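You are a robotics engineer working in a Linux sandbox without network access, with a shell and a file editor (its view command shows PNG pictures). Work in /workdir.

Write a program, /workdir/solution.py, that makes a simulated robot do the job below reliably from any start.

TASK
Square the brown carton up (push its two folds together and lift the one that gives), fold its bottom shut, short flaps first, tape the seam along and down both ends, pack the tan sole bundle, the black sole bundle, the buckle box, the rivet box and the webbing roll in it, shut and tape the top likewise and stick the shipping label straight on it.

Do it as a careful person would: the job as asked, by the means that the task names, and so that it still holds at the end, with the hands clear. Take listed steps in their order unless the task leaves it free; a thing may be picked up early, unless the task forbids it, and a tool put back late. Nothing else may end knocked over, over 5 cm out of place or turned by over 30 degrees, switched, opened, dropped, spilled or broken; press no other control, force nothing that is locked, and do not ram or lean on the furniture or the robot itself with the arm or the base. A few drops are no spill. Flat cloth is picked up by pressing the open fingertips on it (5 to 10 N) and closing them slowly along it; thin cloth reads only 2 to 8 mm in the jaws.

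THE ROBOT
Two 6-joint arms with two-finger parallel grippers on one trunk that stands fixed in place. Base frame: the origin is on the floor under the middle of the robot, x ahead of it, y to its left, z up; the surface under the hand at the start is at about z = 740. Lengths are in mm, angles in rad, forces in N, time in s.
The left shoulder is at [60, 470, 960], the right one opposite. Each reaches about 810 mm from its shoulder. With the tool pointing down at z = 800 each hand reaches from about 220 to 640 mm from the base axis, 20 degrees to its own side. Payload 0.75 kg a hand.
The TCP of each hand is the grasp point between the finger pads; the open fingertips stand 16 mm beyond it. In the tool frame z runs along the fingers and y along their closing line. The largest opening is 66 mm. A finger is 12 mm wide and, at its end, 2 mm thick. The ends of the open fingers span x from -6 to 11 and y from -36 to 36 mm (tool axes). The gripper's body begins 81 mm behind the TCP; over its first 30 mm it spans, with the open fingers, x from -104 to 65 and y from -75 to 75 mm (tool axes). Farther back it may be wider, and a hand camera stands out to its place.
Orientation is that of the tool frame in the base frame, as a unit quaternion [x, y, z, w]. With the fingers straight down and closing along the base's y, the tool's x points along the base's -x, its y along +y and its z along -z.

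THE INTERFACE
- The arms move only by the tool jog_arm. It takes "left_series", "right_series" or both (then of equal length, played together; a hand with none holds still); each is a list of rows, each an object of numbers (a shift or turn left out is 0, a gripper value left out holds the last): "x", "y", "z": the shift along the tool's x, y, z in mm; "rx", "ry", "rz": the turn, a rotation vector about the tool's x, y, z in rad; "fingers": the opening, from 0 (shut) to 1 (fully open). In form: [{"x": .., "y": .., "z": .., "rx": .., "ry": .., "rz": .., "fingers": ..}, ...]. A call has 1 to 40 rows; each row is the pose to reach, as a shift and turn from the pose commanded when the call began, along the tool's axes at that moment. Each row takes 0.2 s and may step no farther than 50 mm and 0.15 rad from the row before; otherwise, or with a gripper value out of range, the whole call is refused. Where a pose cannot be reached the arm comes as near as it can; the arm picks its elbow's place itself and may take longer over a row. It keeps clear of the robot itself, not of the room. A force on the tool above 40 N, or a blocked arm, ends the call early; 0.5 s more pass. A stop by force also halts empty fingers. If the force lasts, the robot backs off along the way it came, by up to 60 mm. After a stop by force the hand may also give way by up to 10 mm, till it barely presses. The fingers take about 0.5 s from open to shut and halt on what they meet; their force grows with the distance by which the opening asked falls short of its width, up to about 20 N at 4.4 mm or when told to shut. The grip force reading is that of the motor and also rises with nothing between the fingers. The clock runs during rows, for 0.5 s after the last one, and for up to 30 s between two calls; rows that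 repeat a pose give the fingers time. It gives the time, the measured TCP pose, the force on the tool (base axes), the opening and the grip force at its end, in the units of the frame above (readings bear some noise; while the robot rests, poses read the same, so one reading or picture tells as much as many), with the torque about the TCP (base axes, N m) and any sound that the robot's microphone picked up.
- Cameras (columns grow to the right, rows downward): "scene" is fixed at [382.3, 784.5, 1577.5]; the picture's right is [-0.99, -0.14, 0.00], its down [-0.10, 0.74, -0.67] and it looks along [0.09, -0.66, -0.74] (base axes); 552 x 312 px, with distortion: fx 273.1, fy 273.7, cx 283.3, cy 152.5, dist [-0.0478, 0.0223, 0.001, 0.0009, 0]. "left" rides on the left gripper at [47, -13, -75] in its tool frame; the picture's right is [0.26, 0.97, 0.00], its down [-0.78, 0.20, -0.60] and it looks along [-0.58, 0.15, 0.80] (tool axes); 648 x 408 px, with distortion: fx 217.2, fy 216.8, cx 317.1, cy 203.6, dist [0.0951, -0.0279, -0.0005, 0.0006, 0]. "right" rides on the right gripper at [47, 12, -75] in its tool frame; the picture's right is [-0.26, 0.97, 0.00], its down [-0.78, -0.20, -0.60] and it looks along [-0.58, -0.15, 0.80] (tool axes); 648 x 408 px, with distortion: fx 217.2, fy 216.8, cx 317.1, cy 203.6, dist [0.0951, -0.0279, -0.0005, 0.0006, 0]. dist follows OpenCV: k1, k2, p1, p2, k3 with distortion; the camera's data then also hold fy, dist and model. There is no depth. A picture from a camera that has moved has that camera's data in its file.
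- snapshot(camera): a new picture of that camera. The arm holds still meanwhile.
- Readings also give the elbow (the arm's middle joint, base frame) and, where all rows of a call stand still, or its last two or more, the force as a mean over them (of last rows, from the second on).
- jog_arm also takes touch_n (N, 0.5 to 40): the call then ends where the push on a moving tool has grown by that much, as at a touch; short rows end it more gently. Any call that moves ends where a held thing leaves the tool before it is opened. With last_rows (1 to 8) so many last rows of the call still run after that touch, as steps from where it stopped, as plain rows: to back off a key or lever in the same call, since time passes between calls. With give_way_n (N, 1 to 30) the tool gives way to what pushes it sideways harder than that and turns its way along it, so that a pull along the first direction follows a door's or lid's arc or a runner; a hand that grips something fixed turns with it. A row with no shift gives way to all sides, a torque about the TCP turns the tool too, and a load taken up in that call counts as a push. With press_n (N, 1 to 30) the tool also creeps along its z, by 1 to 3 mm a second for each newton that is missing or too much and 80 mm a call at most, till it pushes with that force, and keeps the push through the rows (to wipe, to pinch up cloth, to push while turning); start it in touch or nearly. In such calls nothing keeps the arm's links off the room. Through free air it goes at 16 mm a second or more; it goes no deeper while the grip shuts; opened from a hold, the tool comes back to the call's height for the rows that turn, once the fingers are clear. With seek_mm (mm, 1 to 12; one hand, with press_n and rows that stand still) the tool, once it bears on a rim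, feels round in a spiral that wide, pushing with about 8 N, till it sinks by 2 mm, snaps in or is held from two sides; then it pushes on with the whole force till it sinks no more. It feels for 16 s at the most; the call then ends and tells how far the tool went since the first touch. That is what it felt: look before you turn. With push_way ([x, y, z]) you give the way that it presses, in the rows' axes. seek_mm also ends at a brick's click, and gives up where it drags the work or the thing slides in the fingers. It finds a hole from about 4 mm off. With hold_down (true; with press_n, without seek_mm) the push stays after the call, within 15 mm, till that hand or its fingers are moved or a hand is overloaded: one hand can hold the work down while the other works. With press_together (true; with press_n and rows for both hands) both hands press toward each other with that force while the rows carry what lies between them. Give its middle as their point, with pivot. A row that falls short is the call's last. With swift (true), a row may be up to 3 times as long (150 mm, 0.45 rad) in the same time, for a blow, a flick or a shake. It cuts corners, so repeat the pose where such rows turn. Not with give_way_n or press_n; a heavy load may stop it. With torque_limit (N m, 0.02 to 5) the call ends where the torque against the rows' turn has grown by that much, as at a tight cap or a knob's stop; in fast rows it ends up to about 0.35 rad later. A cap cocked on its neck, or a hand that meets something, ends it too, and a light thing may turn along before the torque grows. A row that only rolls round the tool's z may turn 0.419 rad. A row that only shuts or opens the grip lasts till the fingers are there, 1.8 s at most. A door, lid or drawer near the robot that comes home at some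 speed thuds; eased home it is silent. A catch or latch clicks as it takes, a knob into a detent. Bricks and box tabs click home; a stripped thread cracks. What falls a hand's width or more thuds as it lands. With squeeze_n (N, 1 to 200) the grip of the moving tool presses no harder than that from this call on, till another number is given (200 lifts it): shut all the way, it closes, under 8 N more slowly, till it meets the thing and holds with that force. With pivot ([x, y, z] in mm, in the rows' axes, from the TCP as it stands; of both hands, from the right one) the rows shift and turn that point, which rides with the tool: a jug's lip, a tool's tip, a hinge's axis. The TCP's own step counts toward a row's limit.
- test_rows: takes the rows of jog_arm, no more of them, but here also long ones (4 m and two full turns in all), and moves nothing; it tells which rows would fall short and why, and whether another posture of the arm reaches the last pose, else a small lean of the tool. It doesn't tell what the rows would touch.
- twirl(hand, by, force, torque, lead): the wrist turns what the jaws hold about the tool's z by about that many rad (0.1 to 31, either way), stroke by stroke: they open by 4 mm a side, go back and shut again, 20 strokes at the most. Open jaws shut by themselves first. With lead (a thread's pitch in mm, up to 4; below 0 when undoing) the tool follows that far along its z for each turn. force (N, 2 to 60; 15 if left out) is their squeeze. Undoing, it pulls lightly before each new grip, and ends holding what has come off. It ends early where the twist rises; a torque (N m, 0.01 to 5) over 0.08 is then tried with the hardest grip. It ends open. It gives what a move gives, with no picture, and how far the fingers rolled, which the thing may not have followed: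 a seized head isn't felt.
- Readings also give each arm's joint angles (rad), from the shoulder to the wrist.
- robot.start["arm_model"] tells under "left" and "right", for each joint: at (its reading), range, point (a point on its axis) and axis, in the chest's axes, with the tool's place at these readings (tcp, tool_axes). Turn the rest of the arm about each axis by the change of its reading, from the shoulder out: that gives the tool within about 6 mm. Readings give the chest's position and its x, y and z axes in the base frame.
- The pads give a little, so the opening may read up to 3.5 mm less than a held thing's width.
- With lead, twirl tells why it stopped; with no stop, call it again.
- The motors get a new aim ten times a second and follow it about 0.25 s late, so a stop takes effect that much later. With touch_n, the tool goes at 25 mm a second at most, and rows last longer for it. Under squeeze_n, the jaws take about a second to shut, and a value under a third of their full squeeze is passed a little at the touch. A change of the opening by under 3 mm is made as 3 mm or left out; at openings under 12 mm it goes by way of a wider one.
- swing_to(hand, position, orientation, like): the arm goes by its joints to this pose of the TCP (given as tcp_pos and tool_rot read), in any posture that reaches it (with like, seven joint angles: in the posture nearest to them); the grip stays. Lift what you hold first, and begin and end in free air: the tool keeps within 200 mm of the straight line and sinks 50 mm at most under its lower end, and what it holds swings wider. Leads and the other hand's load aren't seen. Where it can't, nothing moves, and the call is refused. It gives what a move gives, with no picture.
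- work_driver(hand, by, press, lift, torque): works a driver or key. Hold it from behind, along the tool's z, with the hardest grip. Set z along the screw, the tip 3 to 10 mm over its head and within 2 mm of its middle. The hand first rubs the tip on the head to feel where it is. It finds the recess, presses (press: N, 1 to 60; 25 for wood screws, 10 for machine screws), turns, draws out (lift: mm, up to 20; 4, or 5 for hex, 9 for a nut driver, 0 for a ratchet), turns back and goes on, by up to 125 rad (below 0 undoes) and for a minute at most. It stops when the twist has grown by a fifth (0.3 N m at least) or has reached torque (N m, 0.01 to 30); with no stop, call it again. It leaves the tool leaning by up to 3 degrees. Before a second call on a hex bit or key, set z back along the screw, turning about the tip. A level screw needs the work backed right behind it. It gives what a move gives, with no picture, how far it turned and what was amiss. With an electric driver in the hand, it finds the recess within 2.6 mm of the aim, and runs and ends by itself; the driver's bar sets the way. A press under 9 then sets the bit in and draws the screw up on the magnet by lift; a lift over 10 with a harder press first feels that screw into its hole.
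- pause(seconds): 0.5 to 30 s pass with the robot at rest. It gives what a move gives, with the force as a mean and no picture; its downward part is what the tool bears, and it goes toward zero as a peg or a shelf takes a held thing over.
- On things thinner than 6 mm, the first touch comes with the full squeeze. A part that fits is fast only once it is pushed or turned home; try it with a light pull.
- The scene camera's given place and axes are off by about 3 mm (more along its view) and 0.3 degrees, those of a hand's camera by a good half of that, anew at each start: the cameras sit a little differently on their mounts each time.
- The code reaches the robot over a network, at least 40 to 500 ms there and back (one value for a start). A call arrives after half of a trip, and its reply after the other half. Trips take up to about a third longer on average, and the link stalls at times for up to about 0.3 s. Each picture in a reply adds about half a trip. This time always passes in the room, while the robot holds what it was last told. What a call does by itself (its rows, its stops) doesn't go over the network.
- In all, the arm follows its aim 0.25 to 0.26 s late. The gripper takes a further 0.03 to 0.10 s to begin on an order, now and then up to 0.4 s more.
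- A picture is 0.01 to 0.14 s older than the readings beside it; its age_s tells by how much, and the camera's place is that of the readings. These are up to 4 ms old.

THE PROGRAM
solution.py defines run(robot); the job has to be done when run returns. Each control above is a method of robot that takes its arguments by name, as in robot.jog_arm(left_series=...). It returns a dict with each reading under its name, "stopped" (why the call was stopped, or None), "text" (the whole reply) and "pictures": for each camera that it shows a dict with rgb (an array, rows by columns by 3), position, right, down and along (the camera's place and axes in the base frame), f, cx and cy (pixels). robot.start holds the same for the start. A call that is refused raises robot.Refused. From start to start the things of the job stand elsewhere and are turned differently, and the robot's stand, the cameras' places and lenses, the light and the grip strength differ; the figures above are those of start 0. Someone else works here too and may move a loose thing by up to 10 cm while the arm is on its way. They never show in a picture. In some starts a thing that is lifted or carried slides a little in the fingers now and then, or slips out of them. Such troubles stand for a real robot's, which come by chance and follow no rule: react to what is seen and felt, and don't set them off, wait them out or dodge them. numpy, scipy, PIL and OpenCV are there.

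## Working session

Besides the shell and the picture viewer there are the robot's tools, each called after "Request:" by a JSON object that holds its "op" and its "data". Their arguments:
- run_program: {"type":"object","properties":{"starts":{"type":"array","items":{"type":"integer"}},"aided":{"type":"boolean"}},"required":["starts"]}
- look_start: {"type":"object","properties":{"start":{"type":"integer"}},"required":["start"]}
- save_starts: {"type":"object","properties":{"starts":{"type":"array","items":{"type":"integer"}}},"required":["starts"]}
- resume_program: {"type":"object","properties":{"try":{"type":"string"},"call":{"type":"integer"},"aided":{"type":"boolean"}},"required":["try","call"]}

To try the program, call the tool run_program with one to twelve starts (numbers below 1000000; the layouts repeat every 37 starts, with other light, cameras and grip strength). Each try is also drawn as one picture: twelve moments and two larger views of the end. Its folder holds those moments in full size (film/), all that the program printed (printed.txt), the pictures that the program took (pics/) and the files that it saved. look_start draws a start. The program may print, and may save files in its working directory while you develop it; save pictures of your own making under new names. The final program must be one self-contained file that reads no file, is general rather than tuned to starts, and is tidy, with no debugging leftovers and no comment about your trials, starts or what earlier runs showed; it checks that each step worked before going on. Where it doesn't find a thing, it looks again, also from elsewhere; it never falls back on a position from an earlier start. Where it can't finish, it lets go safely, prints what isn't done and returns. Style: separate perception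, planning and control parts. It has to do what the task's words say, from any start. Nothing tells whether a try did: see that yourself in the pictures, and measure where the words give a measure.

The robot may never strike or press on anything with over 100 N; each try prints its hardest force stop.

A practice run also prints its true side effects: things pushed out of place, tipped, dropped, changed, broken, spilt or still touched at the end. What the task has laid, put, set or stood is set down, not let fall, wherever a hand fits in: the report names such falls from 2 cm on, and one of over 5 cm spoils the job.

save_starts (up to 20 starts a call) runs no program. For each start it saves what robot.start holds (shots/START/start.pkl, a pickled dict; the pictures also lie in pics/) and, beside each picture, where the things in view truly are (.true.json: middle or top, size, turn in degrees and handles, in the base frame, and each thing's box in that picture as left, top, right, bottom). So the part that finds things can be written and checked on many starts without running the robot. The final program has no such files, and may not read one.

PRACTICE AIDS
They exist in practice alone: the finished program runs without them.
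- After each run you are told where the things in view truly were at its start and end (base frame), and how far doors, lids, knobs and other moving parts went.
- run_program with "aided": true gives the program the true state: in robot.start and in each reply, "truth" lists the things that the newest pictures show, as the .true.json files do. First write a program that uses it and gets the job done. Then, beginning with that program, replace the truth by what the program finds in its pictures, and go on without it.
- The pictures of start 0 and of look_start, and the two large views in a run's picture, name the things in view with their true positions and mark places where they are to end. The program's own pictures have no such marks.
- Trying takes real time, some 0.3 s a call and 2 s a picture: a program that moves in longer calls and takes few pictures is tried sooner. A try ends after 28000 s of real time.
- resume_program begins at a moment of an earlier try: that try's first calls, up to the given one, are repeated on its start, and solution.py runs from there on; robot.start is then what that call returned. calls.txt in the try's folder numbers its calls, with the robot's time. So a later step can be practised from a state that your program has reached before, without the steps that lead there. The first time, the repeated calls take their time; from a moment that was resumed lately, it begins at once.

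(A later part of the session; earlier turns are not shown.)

```bash
cd /workdir; cat src/control.py; cat src/dev.py; cat b.sh rb.sh mock.py tlib.py vlib.py
```

```text
# ======================================================================
# Control: soft arms made to follow poses
# ======================================================================

FRICTION_BAND = vec(0.005, 0.010, 0.008, 0.003, 0.0023, 0.005)
SAG = np.array([[0, 0, 0, 0], [0.0165, 0.010, 0.0024, 0], [0, 0.0098, 0.0022, 0],
                [0, 0, 0.009, 0], [0, 0, 0.005, 0], [0, 0, 0, 0]])
COMPLIANCE = vec(0.0105, 0.0035, 0.003, 0.022, 0.0125, 0.012)
ROW_TIME, ROW_SHIFT, ROW_TURN, LONGEST_SHIFT, LONGEST_TURN = 0.2, 32.0, 0.10, 46.0, 0.14


def in_steps(ways, step, turn, least=1, about=TIP):
    """Equally long lists of poses, filled in alike so that no step is longer than given."""
    filled = {side: way[:1] for side, way in ways.items()}
    for k in range(len(next(iter(ways.values()))) - 1):
        gaps = np.array([as_six(inv(way[k]) @ way[k + 1]) for way in ways.values()])
        count = max(least, int(np.ceil(max(np.linalg.norm(gaps[:, :3], axis=1).max() / step,
                                           np.linalg.norm(gaps[:, 3:], axis=1).max() / turn))))
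        for side, way in ways.items():
            filled[side] += [between(way[k], way[k + 1], i / count, about) for i in range(1, count + 1)]
    return filled


def row(change, fingers):
    values = dict(zip(('x', 'y', 'z', 'rx', 'ry', 'rz'), as_six(change).tolist()))
    return values if fingers is None else {**values, 'fingers': float(np.clip(fingers / 66.0, 0, 1))}


class Arm:
    """One arm: turns wanted tool poses into commands that allow for sag and joint friction."""

    def __init__(self, side, reading):
        self.side = side
        self.offset = np.zeros(6)
        self.bias = np.zeros(6)
        self.way = np.zeros(6)
        self.push = np.zeros(3)
        self.push_at = vec(0, 0, TIP)
        self.weight, self.weight_at, self.load = 0.0, np.zeros(3), []
        self.read(reading)
        self.rejoin()

    def read(self, reading):
        self.q = np.delete(reading[self.side + '_joint angles'], 2)
        self.force = np.array(reading[self.side + '_wrist_force'])
        self.width = reading[self.side + '_grip_width']

    def sag(self, q):
        """How far the joints yield to gravity, to the load and to the push that the hand is to give."""
        axes, points, links = joint_axes(self.side, q)
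        torque = (np.cross(axes, place(links[3], self.push_at) - points) @ self.push
                  + np.cross(axes, place(links[3], self.weight_at) - points)[:, 2] * self.weight) / 1000
        return (SAG * gravity_levers(self.side, q)).sum(1) - COMPLIANCE * torque

    @property
    def pose(self):
        """Where the tool is believed to be."""
        return forward(self.side, self.q + self.offset)

    @property
    def lag(self):
        """How far the fingertips are from where they were sent."""
        return tip_of(self.pose) - tip_of(self.goal)

    def boxes(self):
        """Boxes round the arm and what it holds."""
        return (hand_boxes(self.pose, self.width) + limb_solids(self.side, self.q)[:2]
                + [place(self.pose, box) for box in self.load])

    def carry(self, load=(), weight=0.0, weight_at=(0, 0, 0), push_at=(0, 0, TIP)):
        """Tell what the hand holds, all in the tool's frame."""
        self.load, self.weight, self.weight_at, self.push_at = list(load), weight, vec(*weight_at), vec(*push_at)

    def rejoin(self, commanded_here=False):
        """Take the present place as the goal, as after a stop."""
        self.goal, self.q_goal = self.pose, self.q.copy()
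        self.command = forward(self.side, self.q if commanded_here else self.aim(self.q))
        self.push = np.zeros(3)

    def aim(self, q):
        """The joint command that brings the readings to q."""
        return q - self.sag(q) + FRICTION_BAND * self.way + self.bias

    def postures(self, poses):
        """The joint readings to aim for along a list of poses."""
        q, found = self.q_goal + self.offset, []
        for T in poses:
            after = nearest_posture(self.side, T, q)
            if after is None or joint_margin(after) < 0.03 or np.abs(after - q).max() > 0.9:
                raise Trouble(f'the {self.side} arm cannot reach {np.round(T[:3, 3])}')
            q = after
            found.append(q - self.offset)
        return found

    def commands(self, poses, pushes):
        """The poses to command, beginning with the present command, for the hand to pass through these."""
        found = [self.command]
        for T, q, self.push in zip(poses, self.postures(poses), pushes):
            self.way = np.clip(self.way + (q - self.q_goal) / 0.0015, -1, 1)
            self.goal, self.q_goal, self.command = T, q, forward(self.side, self.aim(q))
            found.append(self.command)
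        return found

    def correct(self, offset):
        """From now on take the joints to stand this much beyond their readings."""
        self.offset = offset
        self.goal = forward(self.side, self.q_goal + offset)

    def learn(self, gain):
        """Fold the error left after a move through free air into later commands."""
        self.bias += gain * np.clip(self.q_goal - self.q, -0.05, 0.05) * (np.abs(self.way) == 1)
        self.q_goal = self.q.copy()


class Rig:
    """Both arms and the cameras."""

    def __init__(self, robot):
        self.robot = robot
        self.arms = {side: Arm(side, robot.start) for side in SIDE}
        self.eyes = Eyes(self.arms)
        self.reply = robot.start
        self.bench = None

    def take(self, reply):
        self.reply = reply
        for arm in self.arms.values():
            arm.read(reply)

    def look(self, camera):
        return self.eyes.view(camera, self.robot.snapshot(camera=camera)['pictures'][camera])

    def play(self, tracks, fingers=None, push=None, **options):
        """Run equally long lists of poses, one row each.  Returns why it stopped early, or None.

        `push` gives, for a hand, the force that it is to exert by the last row, or one for each row."""
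        fingers = fingers if isinstance(fingers, dict) else dict.fromkeys(tracks, fingers)
        for side, track in tracks.items():
            self.arms[side].postures(track)
        ways = {}
        for side, track in tracks.items():
            arm = self.arms[side]
            wanted = np.array((push or {}).get(side, arm.push), float)
            ways[side] = arm.commands(track, wanted if wanted.ndim == 2 else np.linspace(arm.push, wanted, len(track) + 1)[1:])
        ways = in_steps(ways, LONGEST_SHIFT, LONGEST_TURN, about=0)
        for first in range(0, len(next(iter(ways.values()))) - 1, 40):
            series = {side + '_series': [row(inv(way[first]) @ T, fingers.get(side)) for T in way[first + 1:first + 41]]
                      for side, way in ways.items()}
            self.take(self.robot.jog_arm(**series, **options))
            stopped = self.reply['stopped'] or ('short of its goal' if 'out of reach' in self.reply['text'] else None)
            if stopped:
                for side in tracks:
                    self.arms[side].rejoin('now the measured one' in self.reply['text'])
                return stopped
        return None

    def move(self, left=None, right=None, speed=160.0, free=False, fingers=None, rows=1, push=None, **options):
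        """Go through waypoints with one hand or both in step; `free` says that nothing is touched at the end."""
        ways = {side: way if isinstance(way, list) else [way]
                for side, way in (('left', left), ('right', right)) if way is not None}
        count = max(len(way) for way in ways.values())
        ways = {side: [self.arms[side].goal] + way + way[-1:] * (count - len(way)) for side, way in ways.items()}
        step = min(ROW_SHIFT, speed * ROW_TIME)
        change = max([np.linalg.norm(force - self.arms[side].push) for side, force in (push or {}).items()], default=0)
        ways = in_steps(ways, step, min(ROW_TURN, step / 100), max(rows, int(change / count / 3) + 1))
        stopped = self.play({side: way[1:] for side, way in ways.items()}, fingers, push, **options)
        if free and not stopped:
            for side in ways:
                self.arms[side].learn(0.7)
        return stopped

    def go(self, side, way, **options):
        return self.move(**{side: way}, **options)

    def travel(self, side, T, fingers=None, without=()):
        """Go round all that is known, but for the named things, to a pose in free air."""
        arm, other = self.arms[side], self.arms[OTHER[side]]
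        widths = arm.width, arm.width if fingers is None else fingers
        shapes = [thinned(np.concatenate([hand_points(np.eye(4), width)] + [skin(box, 12.0) for box in arm.load]), 12.0)
                  for width in widths]
        out, rest = route(side, arm.q_goal + arm.offset, posture(side, T), shapes, self.bench.obstacles(*without) + other.boxes())
        if abs(widths[0] - widths[1]) > 4 and len(out) > 2:
            self.follow(side, out)
            self.follow(side, rest, fingers)
        else:
            self.follow(side, out + rest[1:], fingers)
        arm.learn(0.7)

    def follow(self, side, way, fingers=None):
        """Pass through postures at an even pace."""
        poses = [forward(side, q) for q in way]
        steps = np.array([as_six(inv(A) @ B) for A, B in zip(poses, poses[1:])])
        rows = np.r_[0, np.cumsum(np.maximum(np.linalg.norm(steps[:, :3], axis=1) / ROW_SHIFT,
                                             np.linalg.norm(steps[:, 3:], axis=1) / ROW_TURN))]
        times = np.linspace(0, rows[-1], int(rows[-1]) + 2)[1:]
        track = [forward(side, q) for q in np.column_stack([np.interp(times, rows, joint) for joint in np.transpose(way)])]
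        stopped = self.play({side: track}, fingers, {side: np.zeros((len(track), 3))})
        if stopped:
            raise Trouble(f'the {side} hand was stopped on its way: {stopped}')

    def settle(self, *sides):
        """Work off the remaining error of hands that hang free."""
        for _ in range(3):
            late = [side for side in sides if np.linalg.norm(self.arms[side].lag) > 1.5]
            if not late:
                break
            self.move(**{side: self.arms[side].goal for side in late}, free=True)

    def rehearse(self, starts, ends, tolerance=1.0, speed=25.0):
        """Repeat a short approach through free air, correcting it each time, until it ends at the right height."""
        for _ in range(5):
            self.move(**{side: [starts[side], ends[side]] for side in ends}, speed=speed)
            if all(abs(self.arms[side].lag[2]) < tolerance for side in ends):
                break
            for side in ends:
                self.arms[side].learn(0.9)

    def grip(self, squeeze=200.0, **widths):
        """Open or shut hands and wait until the fingers have come to rest."""
        for _ in range(4):
            before = {side: self.arms[side].width for side in widths}
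            self.take(self.robot.jog_arm(**{side + '_series': [row(np.eye(4), width)] * 2 for side, width in widths.items()},
                                         squeeze_n=squeeze))
            if all(min(abs(self.arms[side].width - value) for value in (before[side], widths[side] or -9)) < 1.5 for side in widths):
                break


import pickle, os, sys, copy
np.set_printoptions(precision=1, suppress=True, linewidth=200)
RESUME = None
class Spy:
    """dev proxy: counts calls, logs replies and state"""
    def __init__(s, robot):
        s.r = robot; s.Refused = robot.Refused; s.start = robot.start; s.n = 0; s.truth = {}; s.log = []; s.rig = None; s.now={}
        s.see(robot.start, 'start', {})
    def see(s, r, name, kw):
        s.now = {t['name']: t for t in r.get('truth', [])}
        s.truth.update(s.now)
        pics = r.get('pictures', {})
        for c, p in pics.items():
            if not MOCK: cv2.imwrite(f'p{s.n:03d}_{c}.png', np.ascontiguousarray(p['rgb'][:, :, ::-1]))
        e = {k: v for k, v in r.items() if k != 'pictures'}
        e['cams'] = {c: {k: v for k, v in p.items() if k != 'rgb'} for c, p in pics.items()}
        s.log.append(dict(n=s.n, name=name, reply=e, eyes=copy.deepcopy({k: v for k, v in s.rig.eyes.__dict__.items() if k != 'arms'}) if s.rig else None, arms=copy.deepcopy({h: a.__dict__ for h, a in s.rig.arms.items()}) if s.rig else None))
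        extra = [l for l in r.get('text', '').split('\n') if not l.startswith(('t:', 'left_', 'right_', 'chest', 'left joints', 'right joints', 'taken'))]
        extra=[l for l in extra if l and not (l.startswith('stops so far') and not r['stopped'])]
        if extra and name != 'start': print(f'   !!{s.n}', ' / '.join(extra)[:230])
    def __getattr__(s, name):
        def call(**kw):
            r = getattr(s.r, name)(**kw); s.n += 1; s.see(r, name, kw); return r
        return call
def show(*sides, tag=''):
    out = f'{spy.n:3d} {tag}'
    for h in sides:
        a = g.arms[h]
        out += f' {h[0]} tip{tip_of(a.pose).round().astype(int)} lag{a.lag.round().astype(int)} F{a.force.round().astype(int)} w{a.width:.0f}'
    print(out)
def box(tag=''):
    T = spy.now
    print(f'{spy.n:3d} {tag} box:', ' '.join(f"{''.join(w[0] for w in n.split()[2:])}={t['now']:.0f}" for n, t in sorted(T.items()) if 'now' in t),
          (T['brown carton inside']['top'], T['brown carton inside']['yaw']) if 'brown carton inside' in T else '')
def ang(T=None):
    for n, t in (spy.now if T is None else T).items():
        if n.endswith(('left wall', 'right wall')): return t['now']
        if n.endswith('back wall'): return 180 - t['now']
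    return -1
def mark(name, **extra):
    state = dict(n=spy.n, rig={k: v for k, v in g.__dict__.items() if k not in ('robot','bench')}, bench=dump_bench(), truth=spy.truth, now=spy.now, extra=extra)
    state['rig'] = dict(state['rig'], arms={h: a.__dict__ for h, a in g.arms.items()}, reply=None, eyes={k: v for k, v in g.eyes.__dict__.items() if k != 'arms'})
    pickle.dump(state, open(f'mark_{name}.pkl', 'wb')); print(f'== mark {name} at call {spy.n}')
MOCK = False
def run(robot):
    global g, spy, L, R, S
    spy = Spy(robot); g = Rig(spy); spy.rig = g; S = {}
    if RESUME:
        state = pickle.load(open(f'/workdir/runs/{RESUME[0]}/mark_{RESUME[1]}.pkl', 'rb'))
        for h, d in state['rig'].pop('arms').items(): g.arms[h].__dict__.update(d)
        g.eyes.__dict__.update(state['rig'].pop('eyes'))
        state['rig'].pop('reply'); g.__dict__.update(state['rig'])
        spy.n = state['n']; spy.truth = dict(state['truth'], **({} if MOCK else spy.truth)); S = state['extra']
        if MOCK: spy.now = state.get('now', spy.truth)
        if MOCK: robot.adopt(g)
        if state.get('bench'): load_bench(state['bench'])
    L, R = g.arms['left'], g.arms['right']
    try: main()
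    except Trouble as e:
        import traceback; print('TROUBLE', e, [f.lineno for f in traceback.extract_tb(sys.exc_info()[2]) if f.name == 'main'], traceback.extract_tb(sys.exc_info()[2])[1].line)
    finally: pickle.dump(spy.log, open('log.pkl', 'wb'))

def tcarton(T=None):
    """true carton frame from truth entries"""
    T = spy.now if T is None else T
    a = ang(T)
    if a < 0: a = spy.__dict__.get('shear', 2.0)
    spy.shear = a
    fl = {(n.split()[3], n.split()[2]): t['now'] for n, t in T.items() if n.endswith('flap')}
    pl = carton_plates(a, fl); A, B, U, V = [], [], [], []
    ys = dict(front=(0, 1, 0), left=(0, -cos(a), sin(a)), back=(0, -1, 0), right=(0, cos(a), -sin(a)))
    for n, t in T.items():
        w = n.split()
        if n == 'brown carton': A.append(pl['front'].mean(0)); B.append(t['centre'])
        elif n.endswith('wall') and w[0] == 'brown': A.append(pl[w[2]].mean(0)); B.append(t['centre']); U.append((-1, 0, 0)); V.append(t['axis'])
        elif n.endswith('flap'): A.append(pl[w[3], w[2]].mean(0)); B.append(t['centre']); U.append(vec(*ys[w[2]]) * (1 if w[3] == 'bottom' else -1)); V.append(t['axis'])
    if len(A) < 2: return None
    A, B = np.array(A), np.array(B, float)
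    M = (B - B.mean(0)).T @ (A - A.mean(0)) + 3000 * np.array(V).T @ np.array(U)
    u, _, vt = np.linalg.svd(M); Rm = u @ np.diag([1, 1, np.linalg.det(u @ vt)]) @ vt
    return frame(Rm, B.mean(0) - Rm @ A.mean(0))

def tbox(legs=True):
    if MOCK and g.bench is not None and g.bench.carton is not None: return g.bench.carton
    """standing carton from truth"""
    C = tcarton(); a = spy.shear; m = place(C, tube_middle(a)); up = 'bottom' if C[2, 0] < 0 else 'top'
    fl = {n.split()[2]: t['now'] for n, t in spy.truth.items() if n.endswith(up + ' flap')}
    yaw = np.degrees(np.arctan2(C[1, 1], C[0, 1]))
    if up == 'top': fl = dict(fl, front=fl['back'], back=fl['front']); a = 180 - a
    if abs(wrap(yaw - 70)) > 90: yaw = wrap(yaw + 180); fl = dict(front=fl['back'], back=fl['front'], left=fl['right'], right=fl['left'])
    return Carton(m[0], m[1], yaw, a, up == 'bottom', fl)
def pb(tag=''):
    b = tbox(); C = tcarton(); legs = [round(t['now']) for n, t in sorted(spy.now.items()) if n.endswith(('front top flap', 'back top flap'))]
    print(f'{spy.n:3d} {tag} box {b.x:.0f},{b.y:.0f},{place(C, tube_middle(spy.shear))[2]:.0f} h{b.yaw:.0f} sh{b.shear:.0f} tilt{np.degrees(np.arccos(min(1, abs(C[2, 0])))):.0f}', ' '.join(f'{k[0]}{v:.0f}' for k, v in b.flaps.items()), 'legs', legs)
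def gun():
    t = spy.truth['red tape gun']; return level(*t['centre'][:2], t['yaw'], 778) @ shift(141, -50, 0)
def pg(b,tag=''):
    """believed and true roller place in the rim frame"""
    U=L.pose@inv(GUN_GRIP); t=spy.now.get('red tape gun'); B=inv(b.rim)@U
    s=f'{spy.n:3d} {tag} roller {B[:3,3].round()} lean {np.degrees(np.arctan2(-B[0,0],-B[2,0])):.0f} lag{(U[:3,3]-(L.goal@inv(GUN_GRIP))[:3,3]).round()} F{(inv(b.rim)[:3,:3]@L.force).round()} w{L.width:.1f}'
    if t: s+=f" err c{(inv(b.rim)[:3,:3]@(t['centre']-place(U,(-141,50,0)))).round()} h{(inv(b.rim)[:3,:3]@(t['handles'][0]-place(U,(-234,32,0)))).round()}"
    if t:
        c,h=(place(inv(b.rim),p) for p in (t['centre'],t['handles'][0])); d=h-c; l=np.degrees(np.arctan2(d[0],d[2])-np.arctan2(18,93))
        s=s[:s.index(' err')]+f" TRUE {(c-gun_at(0,0,l)[:3,:3]@(-141,50,0)).round()} lean {l:.0f}"
    print(s)
    for n,t in spy.now.items():
        if n not in spy.known: spy.known.add(n); print('NEW',t)
def peek(side,b,at,frm,dist=120,obst=()):
    d=unit(vec(*at)-vec(*frm)); return choose(side,[b@tool(vec(*at)-d*dist,d,(0,0,1))@rz(k) for k in (0,180,90,-90)],lambda T:[T],list(obst),66)

def dump_bench():
    if g.bench is None: return None
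    d=dict(g.bench.__dict__); c=d['carton']; d['carton']=None if c is None else (type(c).__name__,c.__dict__); return d
def load_bench(d):
    g.bench=Bench(d['edge'],d['boards']); g.bench.__dict__.update(d)
    if d['carton'] is not None: c=object.__new__(globals()[d['carton'][0]]); c.__dict__.update(d['carton'][1]); g.bench.carton=c
def tgood(n):
    t=spy.truth[n]; return level(*t['centre'][:2],wrap(t['yaw']+90,180),t['centre'][2]-GOODS[n][2]/2)
def tbench():
    B=g.bench=Bench(level(250,0,0),{'right':vec(470,-325,0),'left':vec(460,385,0)})
    B.goods={n:tgood(n) for n in GOODS}; B.label=level(525,460,0,LABEL_Z); return B

def see(tag=''):
    g.look('scene')
    if not MOCK: pb(tag)
    g.bench.carton=tbox(); return g.bench.carton
def why(side,poses,obstacles,width,tips=0):
    for k,T in enumerate(poses):
        f=inverse(side,T); st=np.linalg.norm(T[:3,3]-HAND*T[:3,2]-shoulder(side))
        boxes=obstacles[k] if isinstance(obstacles[0],list) else obstacles; P=hand_points(T,width,tips)
        gs=[gap(P,[b]) for b in boxes]; j=int(np.argmin(gs)); i=int(np.argmin([gap(p[None],[boxes[j]]) for p in P]))
        print(f'  st{st:.0f}',np.degrees(f[0]).round() if f else None,f'gap {gs[j]:.0f} box{j}',boxes[j].mean(0).round(),'hand pt',place(inv(T),P[i]).round())
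#!/bin/bash
# build dev solution: parts + dev + stdin
cd /workdir; cat > exp.py; cat src/kin.py $(ls src/percept.py src/plan.py 2>/dev/null) src/control.py $(ls src/job.py 2>/dev/null) src/dev.py exp.py > solution.py
#!/bin/bash
cd /workdir; cat src/kin.py src/percept.py src/plan.py src/control.py src/job.py src/dev.py exp.py > solution.py
import sys,pickle,os,numpy as np
sys.path.insert(0,'/workdir')
ns={}
exec(compile(open('/workdir/solution.py').read(),'/workdir/solution.py','exec'),ns); ns['MOCK']=True
from scipy.spatial.transform import Rotation
class M:
    class Refused(Exception): pass
    def __init__(s,start):
        s.start=pickle.load(open(f'/workdir/shots/{start}/start.pkl','rb'))
        import truthutil
        s.start['truth']=list(truthutil.things(start).values()); s.w={'left':66,'right':66}
    def adopt(s,g): s.start['truth']=list(ns['spy'].now.values())
    def rep(s):
        r=dict(s.start); r['pictures']={}; r['text']='t:'
        for h,a in ns['g'].arms.items():
            r[h+'_joint angles']=list(np.insert(a.q_goal,2,0)); r[h+'_grip_width']=s.w[h]
        return r
    def jog_arm(s,**k):
        for h in s.w:
            prev=np.eye(4)
            for r in k.get(h+'_series',[]):
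                T=ns['nudge'](np.array([r[a] for a in ('x','y','z','rx','ry','rz')])); d=ns['as_six'](ns['inv'](prev)@T); prev=T
                if np.linalg.norm(d[:3])>50 or np.linalg.norm(d[3:])>.15: print('ROW TOO LONG',d)
                if 'fingers' in r: s.w[h]=r['fingers']*66
        return s.rep()
    def swing_to(s,hand,position,orientation,like=None):
        r=s.rep(); a=ns['g'].arms[hand]; q=np.delete(like,2); r[hand+'_joint angles']=list(np.insert(q+a.sag(q)-ns['FRICTION_BAND']*a.way,2,0)); return r
    def pause(s,seconds): return s.rep()
    def snapshot(s,camera): return dict(s.start,text='')
m=M(int(sys.argv[1]) if len(sys.argv)>1 else 0)
os.chdir('/tmp'); ns['run'](m)
from vlib import *
import types
_d=open('src/dev.py').read()
spy=types.SimpleNamespace(now={},truth={}); MOCK=False
exec(_d[_d.index('def ang('):_d.index('def mark(')]); exec(_d[_d.index('def tcarton('):_d.index('def pb(')])
def true_carton(s):
    spy.now=s['now']; spy.truth=s['truth']
    if tcarton() is None or ang()<0: return None
    C=tcarton()
    if abs(C[2,0])<0.05 and C[2,2]>.98: return Tube(*C[:2,3],heading(C),ang())
    if abs(C[2,0])>0.995:
        b=tbox()
        if abs(b.frame[2,3]-C[2,3])<4: return b
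import pickle,numpy as np,cv2,sys,glob
for f in ('kin','percept'): exec(compile(open(f'/workdir/src/{f}.py').read(),f'/workdir/src/{f}.py','exec'))
np.set_printoptions(precision=1,suppress=True,linewidth=200)
def load(run):
    """pictures of a run with the readings before them"""
    log=pickle.load(open(f'/workdir/runs/{run}/log.pkl','rb')); out=[]; last=None; truth={}
    for e in log:
        r=e['reply']; truth=dict(truth,**{t['name']:t for t in r.get('truth',[])})
        if 'left_joint angles' in r: last=r
        for c,p in r['cams'].items():
            p=dict(p,rgb=cv2.imread(f'/workdir/runs/{run}/p{e["n"]:03d}_{c}.png')[:,:,::-1])
            out.append(dict(n=e['n'],cam=c,pic=p,reading=last,truth=truth,now={t['name']:t for t in r.get('truth',[])},arms=e['arms'],eyes=e.get('eyes'),q={h:np.delete(last[h+'_joint angles'],2) for h in SIDE},w={h:last[h+'_grip_width'] for h in SIDE}))
    return out
def mkview(s):
    v=View(s['pic'])
    for h in SIDE:
        T=forward(h,s['q'][h])
        if h==s['cam']: v.hide(finger_solids(T,s['w'][h]))
        else: v.hide(hand_solids(T,s['w'][h])+limb_solids(h,s['q'][h]))
    return v
def draw(v,parts,scale=1,wire=False):
    im=np.clip(v.rgb,0,255).astype(np.uint8)[:,:,::-1].copy(); im[v.hidden>0]=im[v.hidden>0]//2+np.uint8([40,0,0])
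    im=cv2.resize(im,None,fx=scale,fy=scale,interpolation=cv2.INTER_CUBIC)
    for c,solids in parts:
        if wire:
            pairs=np.array([(8*k+a,8*k+b) for k in range(len(solids)) for a,b in CUBE_EDGES]); share=np.tile(np.linspace(0,1,25),len(pairs)); pairs=np.repeat(pairs,25,0)
        else: pairs,share,normal=v.outline(solids)
        if not len(pairs): continue
        px,ok=v.project(along_edges(np.concatenate(solids),pairs,share))
        for u in px[ok]: cv2.circle(im,tuple(np.round((u+.5)*scale-.5).astype(int).tolist()),0 if wire else 1,(255,0,255),-1)
    return im
def tile(ims,cols,path):
    H=max(i.shape[0] for i in ims);W=max(i.shape[1] for i in ims); M=np.zeros(((len(ims)+cols-1)//cols*H,cols*W,3),np.uint8)
    for k,i in enumerate(ims): M[k//cols*H:k//cols*H+i.shape[0],k%cols*W:k%cols*W+i.shape[1]]=i
    cv2.imwrite(path,M)
exec(compile(open('/workdir/src/control.py').read(),'/workdir/src/control.py','exec'))
def eyes_of(s,raw=False):
    arms={h:Arm(h,s['reading']) for h in SIDE}; e=Eyes(arms)
    if s['arms'] and not raw:
        for h in SIDE: arms[h].__dict__.update(s['arms'][h]); arms[h].read(s['reading'])
        e.__dict__.update(s['eyes'])
    return e
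def view_of(s,raw=False): return eyes_of(s,raw).view(s['cam'],s['pic'])
def grey(a): return cv2.cvtColor(np.clip(128+127*a,0,255).astype(np.uint8),cv2.COLOR_GRAY2BGR)
def ortho(v,z,x0,x1,y0,y1,px=3,step=20):
    """top view at height z: up=+x, left=+y, with grid labels"""
    X,Y=np.meshgrid(np.arange(x1,x0,-1/px),np.arange(y1,y0,-1/px),indexing='ij')
    im=np.clip(v.from_above(v.rgb,z,np.dstack([X,Y]))[0],0,255).astype(np.uint8)[:,:,::-1].copy()
    for x in range(int(np.ceil(x0/step)*step),int(x1),step):
        r=int((x1-x)*px); cv2.putText(im,str(x),(0,r+4),0,.35,(0,255,255),1)
        for y in range(int(np.ceil(y0/step)*step),int(y1),step): cv2.circle(im,(int((y1-y)*px),r),1,(0,255,255),-1)
    for y in range(int(np.ceil(y0/step)*step),int(y1),step): cv2.putText(im,str(y),(int((y1-y)*px)-10,10),0,.35,(0,255,255),1)
    return im
def face(v,F,x0,x1,y0,y1,px=3,step=20):
    """picture rectified on the xy plane of frame F (x right, y up)"""
    Y,X=np.meshgrid(np.arange(y1,y0,-1/px),np.arange(x0,x1,1/px),indexing='ij')
    p,ok=v.project(place(F,np.dstack([X,Y,0*X]).reshape(-1,3))); p=np.where(ok[:,None],p,-50).reshape(*X.shape,2)
    im=np.clip(v.sample(v.rgb,p),0,255).astype(np.uint8)[:,:,::-1].copy()
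    for y in range(int(np.ceil(y0/step)*step),int(y1),step):
        r=int((y1-y)*px); cv2.putText(im,str(y),(0,r+4),0,.35,(0,255,255),1)
        for x in range(int(np.ceil(x0/step)*step),int(x1),step): cv2.circle(im,(int((x-x0)*px),r),1,(0,255,255),-1)
    for x in range(int(np.ceil(x0/step)*step),int(x1),step): cv2.putText(im,str(x),(int((x-x0)*px)-10,10),0,.35,(0,255,255),1)
    return im
```

```bash
cd /workdir; cat src/job.py
```

```text
def touch_down(rig, sides, depth):
    """Lower the hands until they rest on something; returns the fingertip heights there."""
    start = {s: rig.arms[s].goal for s in sides}
    found, gone = {}, 0.0
    while len(found) < len(sides) and gone < depth:
        gone += 3.0
        rig.move(**{s: shift(z=-gone) @ start[s] for s in sides if s not in found}, speed=20)
        for s in sides:
            if s not in found and rig.arms[s].lag[2] > 3.0:
                found[s] = tip_of(rig.arms[s].pose)[2]
    return found


SURVEY = [(400, 110, 950, 20, -90, -30), (500, 110, 890, 20, -30, -30), (400, 110, 890, 0, -120, 90),
          (350, 230, 890, 40, 0, 0), (500, 350, 950, 40, -30, 120), (350, 350, 890, 40, -150, 30), (380, 400, 1060, 0, 0, 0)]


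def leaning(side, x, y, z, tilt=0.0, towards=0.0, yaw=0.0):
    """A pose of the left hand, or its mirror image for the right one; at yaw 0 the camera is on the robot's side."""
    s = SIDE[side]
    return tool((x, s * y, z), (sin(tilt) * cos(towards), s * sin(tilt) * sin(towards), -cos(tilt)), (-cos(yaw), -s * sin(yaw), 0))


def survey(rig):
    views = [rig.eyes.view(camera, picture) for camera, picture in rig.robot.start['pictures'].items()]
    for left, right in zip((6, 0, 1, 2, 3, 4, 5), (6, 3, 4, 5, 0, 1, 2)):
        rig.move(leaning('left', *SURVEY[left]), leaning('right', *SURVEY[right]), free=True, fingers=66)
        views += [rig.look(camera) for camera in ('left', 'right', 'scene')[:3 if left in (6, 2) else 2]]
    offsets, boards, edge, flat, tally = rig.eyes.calibrate(views)
    for side, arm in rig.arms.items():
        arm.correct(offsets[side])
    return boards, edge, flat, tally


def open_tube(rig, C, slide):
    """Push the two folds together and lift the right one until the tube is open."""
    left, right = rig.arms['left'], rig.arms['right']

    def span():
        return np.linalg.norm(place(left.pose, (0, 33, TIP)) - place(right.pose, (0, -33, TIP)))

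    def follow(shears, forces, speed, rows=2):
        for shear, force in zip(shears, forces):
            L, R, way = opening_stage(C, shear, heights, slide)
            if rig.move(L, R, speed=speed, rows=rows, push={'left': -force * way * (1, 1, 0), 'right': force * way}):
                raise Trouble('the carton blocks the hands')

    for heights in ((2, 8.5), (1.5, 10), (1, 7), (3, 8.5)):
        ready, near = (opening_stage(C, 2, heights, slide, back_off)[:2] for back_off in (13, 5))
        rig.move(*[[shift(z=h) @ T for h in (90, 16)] for T in ready], fingers=66, free=True)
        rig.rehearse({side: shift(z=3) @ T for side, T in zip(SIDE, ready)}, dict(zip(SIDE, near)))
        rig.move(*opening_stage(C, 2, heights, slide)[:2], speed=12)
        follow((2,), (8,), 10, rows=5)
        flat = span()
        if abs(flat - LENGTH - WIDTH) < 8:
            follow((4, 6, 10, 13, 16, 23, 30), (12, 16, 18, 18, 17, 16, 15), 40)
            print('span', flat, span(), ang())
            if flat - 25 < span() < flat - 3:
                break
            follow((16, 10, 2), (12, 10, 4), 40)
        rig.move(*[[T, shift(z=30) @ T] for T in near], speed=40, push={'left': (0, 0, 0), 'right': (0, 0, 0)})
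    else:
        raise Trouble('neither fold gives')
    follow((45, 60, 72, 82), (15, 14, 12, 10), 60)
    print('max', ang())
    return heights


def make_way(rig, side, T, without=()):
    """Take a hand away if it is near where the other one is to go."""
    if gap(np.concatenate([hand_points(T, 66), hand_points(T @ shift(z=-55), 66)]), rig.arms[side].boxes()) < 30:
        rig.travel(side, home(side), without=without)


def approach(rig, poses, widths, without=()):
    """Bring both hands, one after the other, to poses in free air."""
    for side in SIDE:
        make_way(rig, side, poses[OTHER[side]], without)
    for side, T in poses.items():
        rig.travel(side, T, widths[side], without)
    rig.settle(*poses)


def turn_over(rig, goal, force=8.0):
    """Take the carton between the hands by two opposite corners, roll it half a turn and stand it on its taped bottom."""
    carton = rig.bench.carton
    start = carton.rim @ shift(z=-63) @ rz(DIAGONAL)
    end = level(goal.x, goal.y, goal.yaw - DIAGONAL, TABLE_Z + 63 + CARD / 2)
    high = [level(*A[:2, 3], heading(A), 935) for A in (start, end)]
    stages = [(start, 0), (high[0], 0)] + [(between(*high, k ** 2 / 36, 0), 30 * k) for k in range(1, 7)] + [(end, 180)]
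    body = [place(inv(start), plate) for plate in carton.solids()]

    def pose(stage, option, off=0.0):
        (A, roll), (side, way, camera, tilts, swivel) = stage, option
        return A @ rx(way * roll) @ straddle(side, carton.shear, np.interp(roll, (0, 180), tilts), camera, swivel, off)

    def both(stages, off=0.0):
        return {side: [pose(stage, hands[side], off) for stage in stages] for side in SIDE}

    def pushes(stage):
        return {side: -SIDE[side] * force * stage[0][:3, 0] + vec(0, 0, 0.6) for side in SIDE}

    shares = [{side: [(side, way, camera, tilts, swivel) for swivel in (0, -8, 8) for camera in (1, -1)
                      for tilts in ((25, -35), (15, -40), (35, -40), (35, -30))] for side in SIDE} for way in (1, -1)]
    obstacles = [rig.bench.obstacles('carton') + [place(A @ rx(roll), plate) for plate in body] * (roll % 180 == 0)
                 for A, roll in stages]
    hands = choose_both(shares, lambda option: [pose(stage, option, 18) for stage in stages], obstacles,
                        dict.fromkeys(SIDE, 66), what='turn the carton over')
    print(hands)
    approach(rig, {side: pose(stages[0], hands[side], 30) for side in SIDE}, dict.fromkeys(SIDE, 66))
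    rig.move(**both(stages[:1]), speed=40)
    rig.move(**both(stages[:1]), push=pushes(stages[0])); show('left','right')
    for k in (1,3,5,7):
        rig.move(**both(stages[max(1,k-1):k+1]), speed=100, push=pushes(stages[k])); show('left','right'); rig.look('scene'); C=tcarton(); print(place(C,tube_middle(90)).round(),(C[:3,0]*57).round())
    rig.move(**both([(shift(z=12) @ end, 180)]), speed=80); rig.look('scene'); C=tcarton(); print(place(C,tube_middle(90)).round(),(C[:3,0]*57).round())
    rig.move(**both([(shift(z=-2) @ end, 180)]), speed=25); show('left','right')
    rig.move(**both(stages[-1:], 30), speed=60, push=dict.fromkeys(SIDE, (0, 0, 0)))
    rig.bench.carton = goal


def bend(rig, names, angles, rest, force, alongs=(0,), width=0.0):
    """Push two opposite flaps, one with each hand, to some angles in turn; they are expected to come to rest at `rest`."""
    carton = rig.bench.carton
    strokes = list(zip([carton.flaps] + [dict.fromkeys(names, angle) for angle in angles], angles))

    def stroke(start, end, shares):
        way = np.sign(end - start[names[0]])
        return [(carton.changed({name: start[name] + k * (end - start[name]) for name in names}), way) for k in shares]

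    def pose(stage, option, off=0.0):
        (bent, way), (name, along, pointing) = stage, option
        return pressing(bent, name, bent.flaps[name], pointing, way, along, off=off, width=width)

    def both(stages, off=0.0):
        return {side: [pose(stage, hands[side], off)[0] for stage in stages] for side in SIDE}

    checked = [stage for start, end in strokes for stage in stroke(start, end, (0, 0.5, 1))]
    shares = [{side: [(name, along, T) for T in (astride() if width else pointings((15, 30, 45)))] for side, name in zip(SIDE, order)}
              for along in alongs for order in (names, names[::-1])]
    hands = choose_both(shares, lambda option: [pose(stage, option, 14)[0] for stage in checked],
                        [rig.bench.obstacles('carton') + bent.solids() for bent, _ in checked],
                        dict.fromkeys(SIDE, width), what='bend the flaps')
    approach(rig, {side: pose(checked[0], hands[side], 14)[0] for side in SIDE}, dict.fromkeys(SIDE, width))
    for start, end in strokes:
        stages = stroke(start, end, np.linspace(0, 1, 5))
        rig.move(**both(stages[:1]), speed=40, push=dict.fromkeys(SIDE, (0, 0, 0)))
        rig.move(**both(stages[1:]), speed=60, push={side: force * pose(stages[-1], hands[side])[1] for side in SIDE})
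        rig.robot.pause(seconds=2.5); rig.look('scene'); MOCK or pb('held')
    back = [(bent, stages[0][1]) for bent, _ in stroke(dict.fromkeys(names, end), rest, (0.5, 1))]
    rig.move(**both(back, 10), speed=90, push=dict.fromkeys(SIDE, (0, 0, 0)))
    rig.bench.carton = carton.changed(dict.fromkeys(names, rest))


def pack(rig, name):
    """Take one of the goods with the right hand and set it down in its place in the carton."""
    bench, arm = rig.bench, rig.arms['right']
    length, width, height = GOODS[name]
    for _ in range(3):
        grip, take, way = packing(bench, name)
        rig.travel('right', shift(z=90) @ take, 66); rig.settle('right'); rig.look('right')
        rig.move(right=shift(z=40) @ take, speed=100, free=True); rig.robot.pause(seconds=1); rig.look('right')
        was, bench.goods[name] = bench.goods[name], tgood(name)
        if np.linalg.norm((was - bench.goods[name])[:3, 3]) < 3: break
    rig.move(right=take, speed=60, free=True)
    rig.grip(12, right=0)
    arm.carry([goods_box(name, inv(grip))], 1.5, place(inv(grip), (0, 0, height / 2)))
    del bench.goods[name]
    rig.move(right=shift(z=50) @ take, speed=80, free=True); show('right')
    rig.travel('right', way[0]); rig.settle('right'); rig.look('right')
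    rig.move(right=way[1:3], speed=100, free=True)
    rig.move(right=way[3], speed=30)
    arm.carry()
    rig.grip(right=min(66, arm.width + 14))
    bench.goods[name] = slot(bench.carton, name)
    rig.move(right=[way[3] @ shift(z=-25), way[0]], free=True); rig.look('right')
    if not MOCK: print((inv(bench.goods[name])@tgood(name)[:,3])[:3], wrap(spy.truth[name]['yaw']-bench.carton.yaw,180), spy.truth[name].get('tilt'))


LONG_FLAP = {'left': 'back', 'right': 'front'}


def pinch(rig, side, T, without=(), opening=30.0):
    """Go to a flap and shut the fingers on it."""
    rig.travel(side, T @ shift(z=-55), opening, without)
    rig.settle(side)
    rig.go(side, T, speed=80, free=True)
    rig.grip(**{side: 0})
    if not (MOCK or 1.2 < rig.arms[side].width < 6):
        raise Trouble(f'the {side} hand has missed the flap')


def release(rig, *sides, opening=18.0):
    """Open the fingers and draw them back."""
    rig.grip(**dict.fromkeys(sides, opening))
    rig.move(**{side: rig.arms[side].goal @ shift(z=-50) for side in sides}, speed=100, push=dict.fromkeys(sides, (0, 0, 0)))


def fold_short_flap(rig, name):
    """Bend a short flap well in while the other hand steadies the open tube by its front flap."""
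    bench, carton, holder = rig.bench, rig.bench.carton, OTHER[name]
    grip = choose(holder, [on_flap(carton, 'front', G) for G in flap_grips(carton, 'front', holder, 60, 50, (35, 50))],
                  lambda T: [T @ shift(z=-55), T], bench.obstacles('front'), 30, what='hold the front flap')
    near = towards_end(carton, name, 'front')
    arc = [(carton.flaps[name], 55)] + [(angle, np.interp(angle, (25, 90), (55, 32)))
                                        for angle in (15, 30, 50, 70, 90, 110, 128) if angle > min(carton.flaps[name], 80)]

    def pose(option, angle, along, off=0.0):
        tilt, roll = option
        pointing = rx(roll) @ ry(SIDE[name] * tilt) @ tool((0, 0, 0), (0, 0, -1), (0, -1, 0))
        return pressing(carton, name, angle, pointing, 1, near * along, 52, off)

    pointing = choose(name, [(tilt, roll) for tilt in (15, 30, 45) for roll in (18, 12)],
                      lambda option: [pose(option, *stage)[0] for stage in arc],
                      bench.obstacles(name) + hand_boxes(grip, 0), 0, what='fold its short flap')
    print(pointing)
    make_way(rig, name, grip)
    pinch(rig, holder, grip)
    rig.travel(name, pose(pointing, *arc[0], 20)[0], 0)
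    rig.settle(name)
    rig.go(name, [pose(pointing, *stage)[0] for stage in arc[:-3]], speed=60)
    rig.go(name, [pose(pointing, *stage)[0] for stage in arc[-3:]], speed=60, push={name: 10 * pose(pointing, *arc[-1])[1]})
    rig.robot.pause(seconds=2.5); show('left', 'right'); rig.look('scene'); MOCK or pb('held')
    rig.go(name, [pose(pointing, *stage)[0] for stage in ((105, 32), (80, 32), (50, 32))], speed=90, push={name: (0, 0, 0)})
    release(rig, holder)
    bench.carton = carton.changed({name: 73.0}, shear=88.0)


def fold_long_flaps(rig, goal):
    """Hold the short flaps down, fold the long ones over them, and take the carton to where it is to be taped."""
    bench, carton = rig.bench, rig.bench.carton
    way = [carried(carton, goal, share) for share in (0, 1 / 3, 2 / 3, 1)]

    def held(side, grip):
        name = LONG_FLAP[side]
        return ([on_flap(carton, name, grip) @ shift(z=-55)] + [on_flap(carton, name, grip, angle) for angle in (None, 35, 70)]
                + [on_flap(stage, name, grip, 62) for stage in way[1:]] + [on_flap(goal, name, grip, 45) @ shift(z=-50)])

    grips = {side: choose(side, flap_grips(carton, name, side, 76, 46, (55, 45, 65)), lambda grip: held(side, grip),
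                          bench.obstacles('carton'), 30, what='fold its long flap') for side, name in LONG_FLAP.items()}

    def rolled(side, angle, stage=carton, lift=0.0):
        return shift(z=lift) @ on_flap(stage, LONG_FLAP[side], grips[side], angle)

    holder = 'left' if carton.y > 0 else 'right'
    helper = OTHER[holder]
    boxes = (bench.obstacles('left', 'right') + carton.changed({LONG_FLAP[helper]: 45}).solids(('left', 'right'))
             + hand_boxes(rolled(helper, 45), 0))
    option = choose(holder, [(SIDE[helper] * across, tilt, camera) for tilt in (0, 7, 14, 21) for across in (12, 0, 24, -12, -24)
                             for camera in (1, -1)],
                    lambda option: [wedge(carton, *option, height) for height in (-12, 40, 70)], boxes, 56,
                    what='hold the short flaps down')
    print('wedge', holder, option)
    make_way(rig, holder, rolled(helper, None))
    pinch(rig, helper, rolled(helper, None))
    rig.travel(holder, wedge(carton, *option, 60), 56)
    rig.go(holder, wedge(carton, *option, 32), free=True)
    rig.settle(holder)
    rig.go(holder, wedge(carton, *option, -18), speed=40); show(holder); rig.look('scene'); MOCK or pb('wedge')
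    rig.go(helper, [rolled(helper, angle) for angle in (15, 30, 45)], speed=60); rig.look('scene'); MOCK or pb('45')
    rig.go(holder, wedge(carton, *option, 85), speed=100, fingers=40)
    rig.go(helper, [rolled(helper, angle) for angle in (57, 70)], speed=60)
    bench.carton = carton.changed({LONG_FLAP[helper]: 70, 'left': 88, 'right': 88}); rig.look('scene'); MOCK or pb('70')
    pinch(rig, holder, rolled(holder, None))
    rig.go(holder, [rolled(holder, angle) for angle in (15, 30, 45, 57, 70)], speed=60)
    rig.robot.pause(seconds=2); rig.look('scene'); MOCK or pb('both')
    bear = dict.fromkeys(SIDE, (0, 0, 0.5 if carton.legs else 3.0))
    rig.move(**{side: [rolled(side, 62), rolled(side, 62, lift=10)] for side in SIDE}, speed=40, push=bear)
    rig.move(**{side: [rolled(side, 62, stage, 10) for stage in way[1:]] for side in SIDE}, speed=100); show('left','right'); rig.look('scene'); MOCK or pb('carried')
    rig.move(**{side: [rolled(side, angle, goal) for angle in (62, 48)] for side in SIDE}, speed=40,
             push=dict.fromkeys(SIDE, (0, 0, 0)))
    release(rig, *SIDE)
    bench.carton = goal.changed({'front': 39, 'back': 39, 'left': 85, 'right': 85})


def take_gun(rig):
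    bench, arm = rig.bench, rig.arms['left']
    T = bench.gun @ GUN_GRIP
    rig.travel('left', shift(z=110) @ T, 46); rig.look('left')
    rig.go('left', shift(z=50) @ T, free=True)
    rig.settle('left'); rig.look('left')
    rig.go('left', T, speed=60, free=True)
    rig.grip(left=0); show('left')
    held = inv(GUN_GRIP)
    arm.carry(gun_boxes(held), 4.0, place(held, (-130, 45, 0)), held[:3, 3])
    bench.gun = None
    rig.go('left', shift(z=45) @ T, speed=50); rig.look('left')


def return_gun(rig, U):
    arm, T = rig.arms['left'], U @ GUN_GRIP
    rig.travel('left', shift(z=45) @ T)
    rig.settle('left')
    rig.go('left', shift(z=8) @ T, speed=50, free=True)
    rig.go('left', shift(z=-3) @ T, speed=20)
    arm.carry()
    rig.go('left', T, rows=2)
    rig.grip(left=46)
    rig.go('left', shift(z=50) @ T, speed=80); rig.look('left'); print(spy.now.get('red tape gun'))
    rig.bench.gun = U


class Taping:
    """Runs the gun up the right end, along the seam and down the left end while the right hand holds the carton."""

    WALL, TOP, WEIGHT = LENGTH / 2 + CARD + ROLLER, ROLLER + 2.5, 16.0

    def __init__(self, rig):
        self.rig, self.bench, self.grip = rig, rig.bench, GUN_GRIP

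    @property
    def rim(self):
        return self.bench.carton.rim

    def at(self, along, height, lean):
        return self.rim @ gun_at(along, height, lean) @ self.grip

    def moved(self, T, *way):
        return shift(*self.rim[:3, :3] @ way) @ T

    def roll(self, stations, speed, forward=0.0, up=0.0):
        """Take the roller through (along, height, lean) with a push; returns what was heard."""
        self.rig.go('left', [self.at(*station) for station in stations], speed=speed,
                    push={'left': self.rim[:3, :3] @ (forward, 0, up)})
        MOCK or pg(self.bench.carton)
        return self.rig.reply['text']

    def hold(self, T):
        self.rig.go('right', self.moved(T, 0, 0, 12), speed=40)
        self.rig.go('right', T, speed=30)
        self.rig.go('right', T, push={'right': (0, 0, -self.WEIGHT)})

    def lift(self, *way):
        T = self.rig.arms['right'].goal
        self.rig.go('right', self.moved(T, 0, 0, 8), speed=40, push={'right': (0, 0, 0)})
        self.rig.go('right', self.moved(T, *way))

    def prepare(self):
        rig, bench = self.rig, self.bench
        ahead = self.rim @ shift(70, 0, 5) @ rz(42) @ tool((0, 0, 0), (sin(42), 0, -cos(42)), (1, 0, 0))
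        rig.travel('right', self.moved(ahead, 0, 0, 70), 66)
        rig.settle('right'); rig.look('right')
        self.hold(ahead)
        bench.carton = bench.carton.changed(dict.fromkeys(bench.carton.flaps, 90.0))
        rig.look('right'); see('held'); show('right')
        rig.travel('left', self.at(-150, -42, 0))
        rig.go('left', self.at(-138, -42, 0), speed=40, free=True)
        rig.settle('left'); rig.look('left'); see('wall'); MOCK or pg(bench.carton)

    def up(self):
        self.roll([(-self.WALL, -42, 0)], 20)
        self.roll([(-self.WALL, -42, 0)], 20, 9)
        self.roll([(-self.WALL, -20, 0)], 30, 9, 2)
        self.roll([(-self.WALL, 2, 0)], 30, 6, 2)
        self.roll([(-121, 12, 2), (-112, 17, 4)], 25, 2)
        self.roll([(-104, 15, 5)], 25, 0, -9)
        self.roll([(-70, self.TOP, 5)], 30, 0, -10); see('top')

    def along(self):
        beside = self.rim @ tool((-20, -62, 3), (sin(25), sin(35), -cos(42)), (1, 0, 0))
        passing = [box for along in (-75, -20, 40) for box in gun_boxes(self.rim @ gun_at(along, 14, 8))]
        beside = choose('right', [beside @ rz(turn) for turn in (0, 180, 90, -90)], lambda T: [T],
                        self.bench.obstacles() + passing, 0, 20)
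        self.lift(10, -120, 25)
        self.rig.travel('right', self.moved(beside, 0, -30, 50), 0)
        self.hold(beside); see('beside')
        self.roll([(0, self.TOP, 10), (90, self.TOP, 35)], 50, 0, -9)
        self.roll([(108, self.TOP, 60)], 30, 0, -8)

    def down(self):
        self.roll([(120, 11, 74)], 25, 0, -5)
        self.roll([(131, 6, 77), (131, -12, 77)], 30)
        self.roll([(self.WALL, -12, 77)], 20)
        self.roll([(self.WALL, -12, 77)], 20, -10, -2)
        self.roll([(self.WALL, -44, 77)], 15, -10, -2); see('down')

    def cut(self):
        self.roll([(self.WALL, -42, 50)], 40, -3)
        for lean in (42, 36, 30, 24):
            if 'snap' in self.roll([(self.WALL + 0.4 * (44 - lean), -42, lean)], 25, -3):
                break
        self.rig.go('left', self.moved(self.rig.arms['left'].goal, 25, 0, 0), speed=40, push={'left': (0, 0, 0)})
        self.lift(0, -30, 50); see('cut')
```

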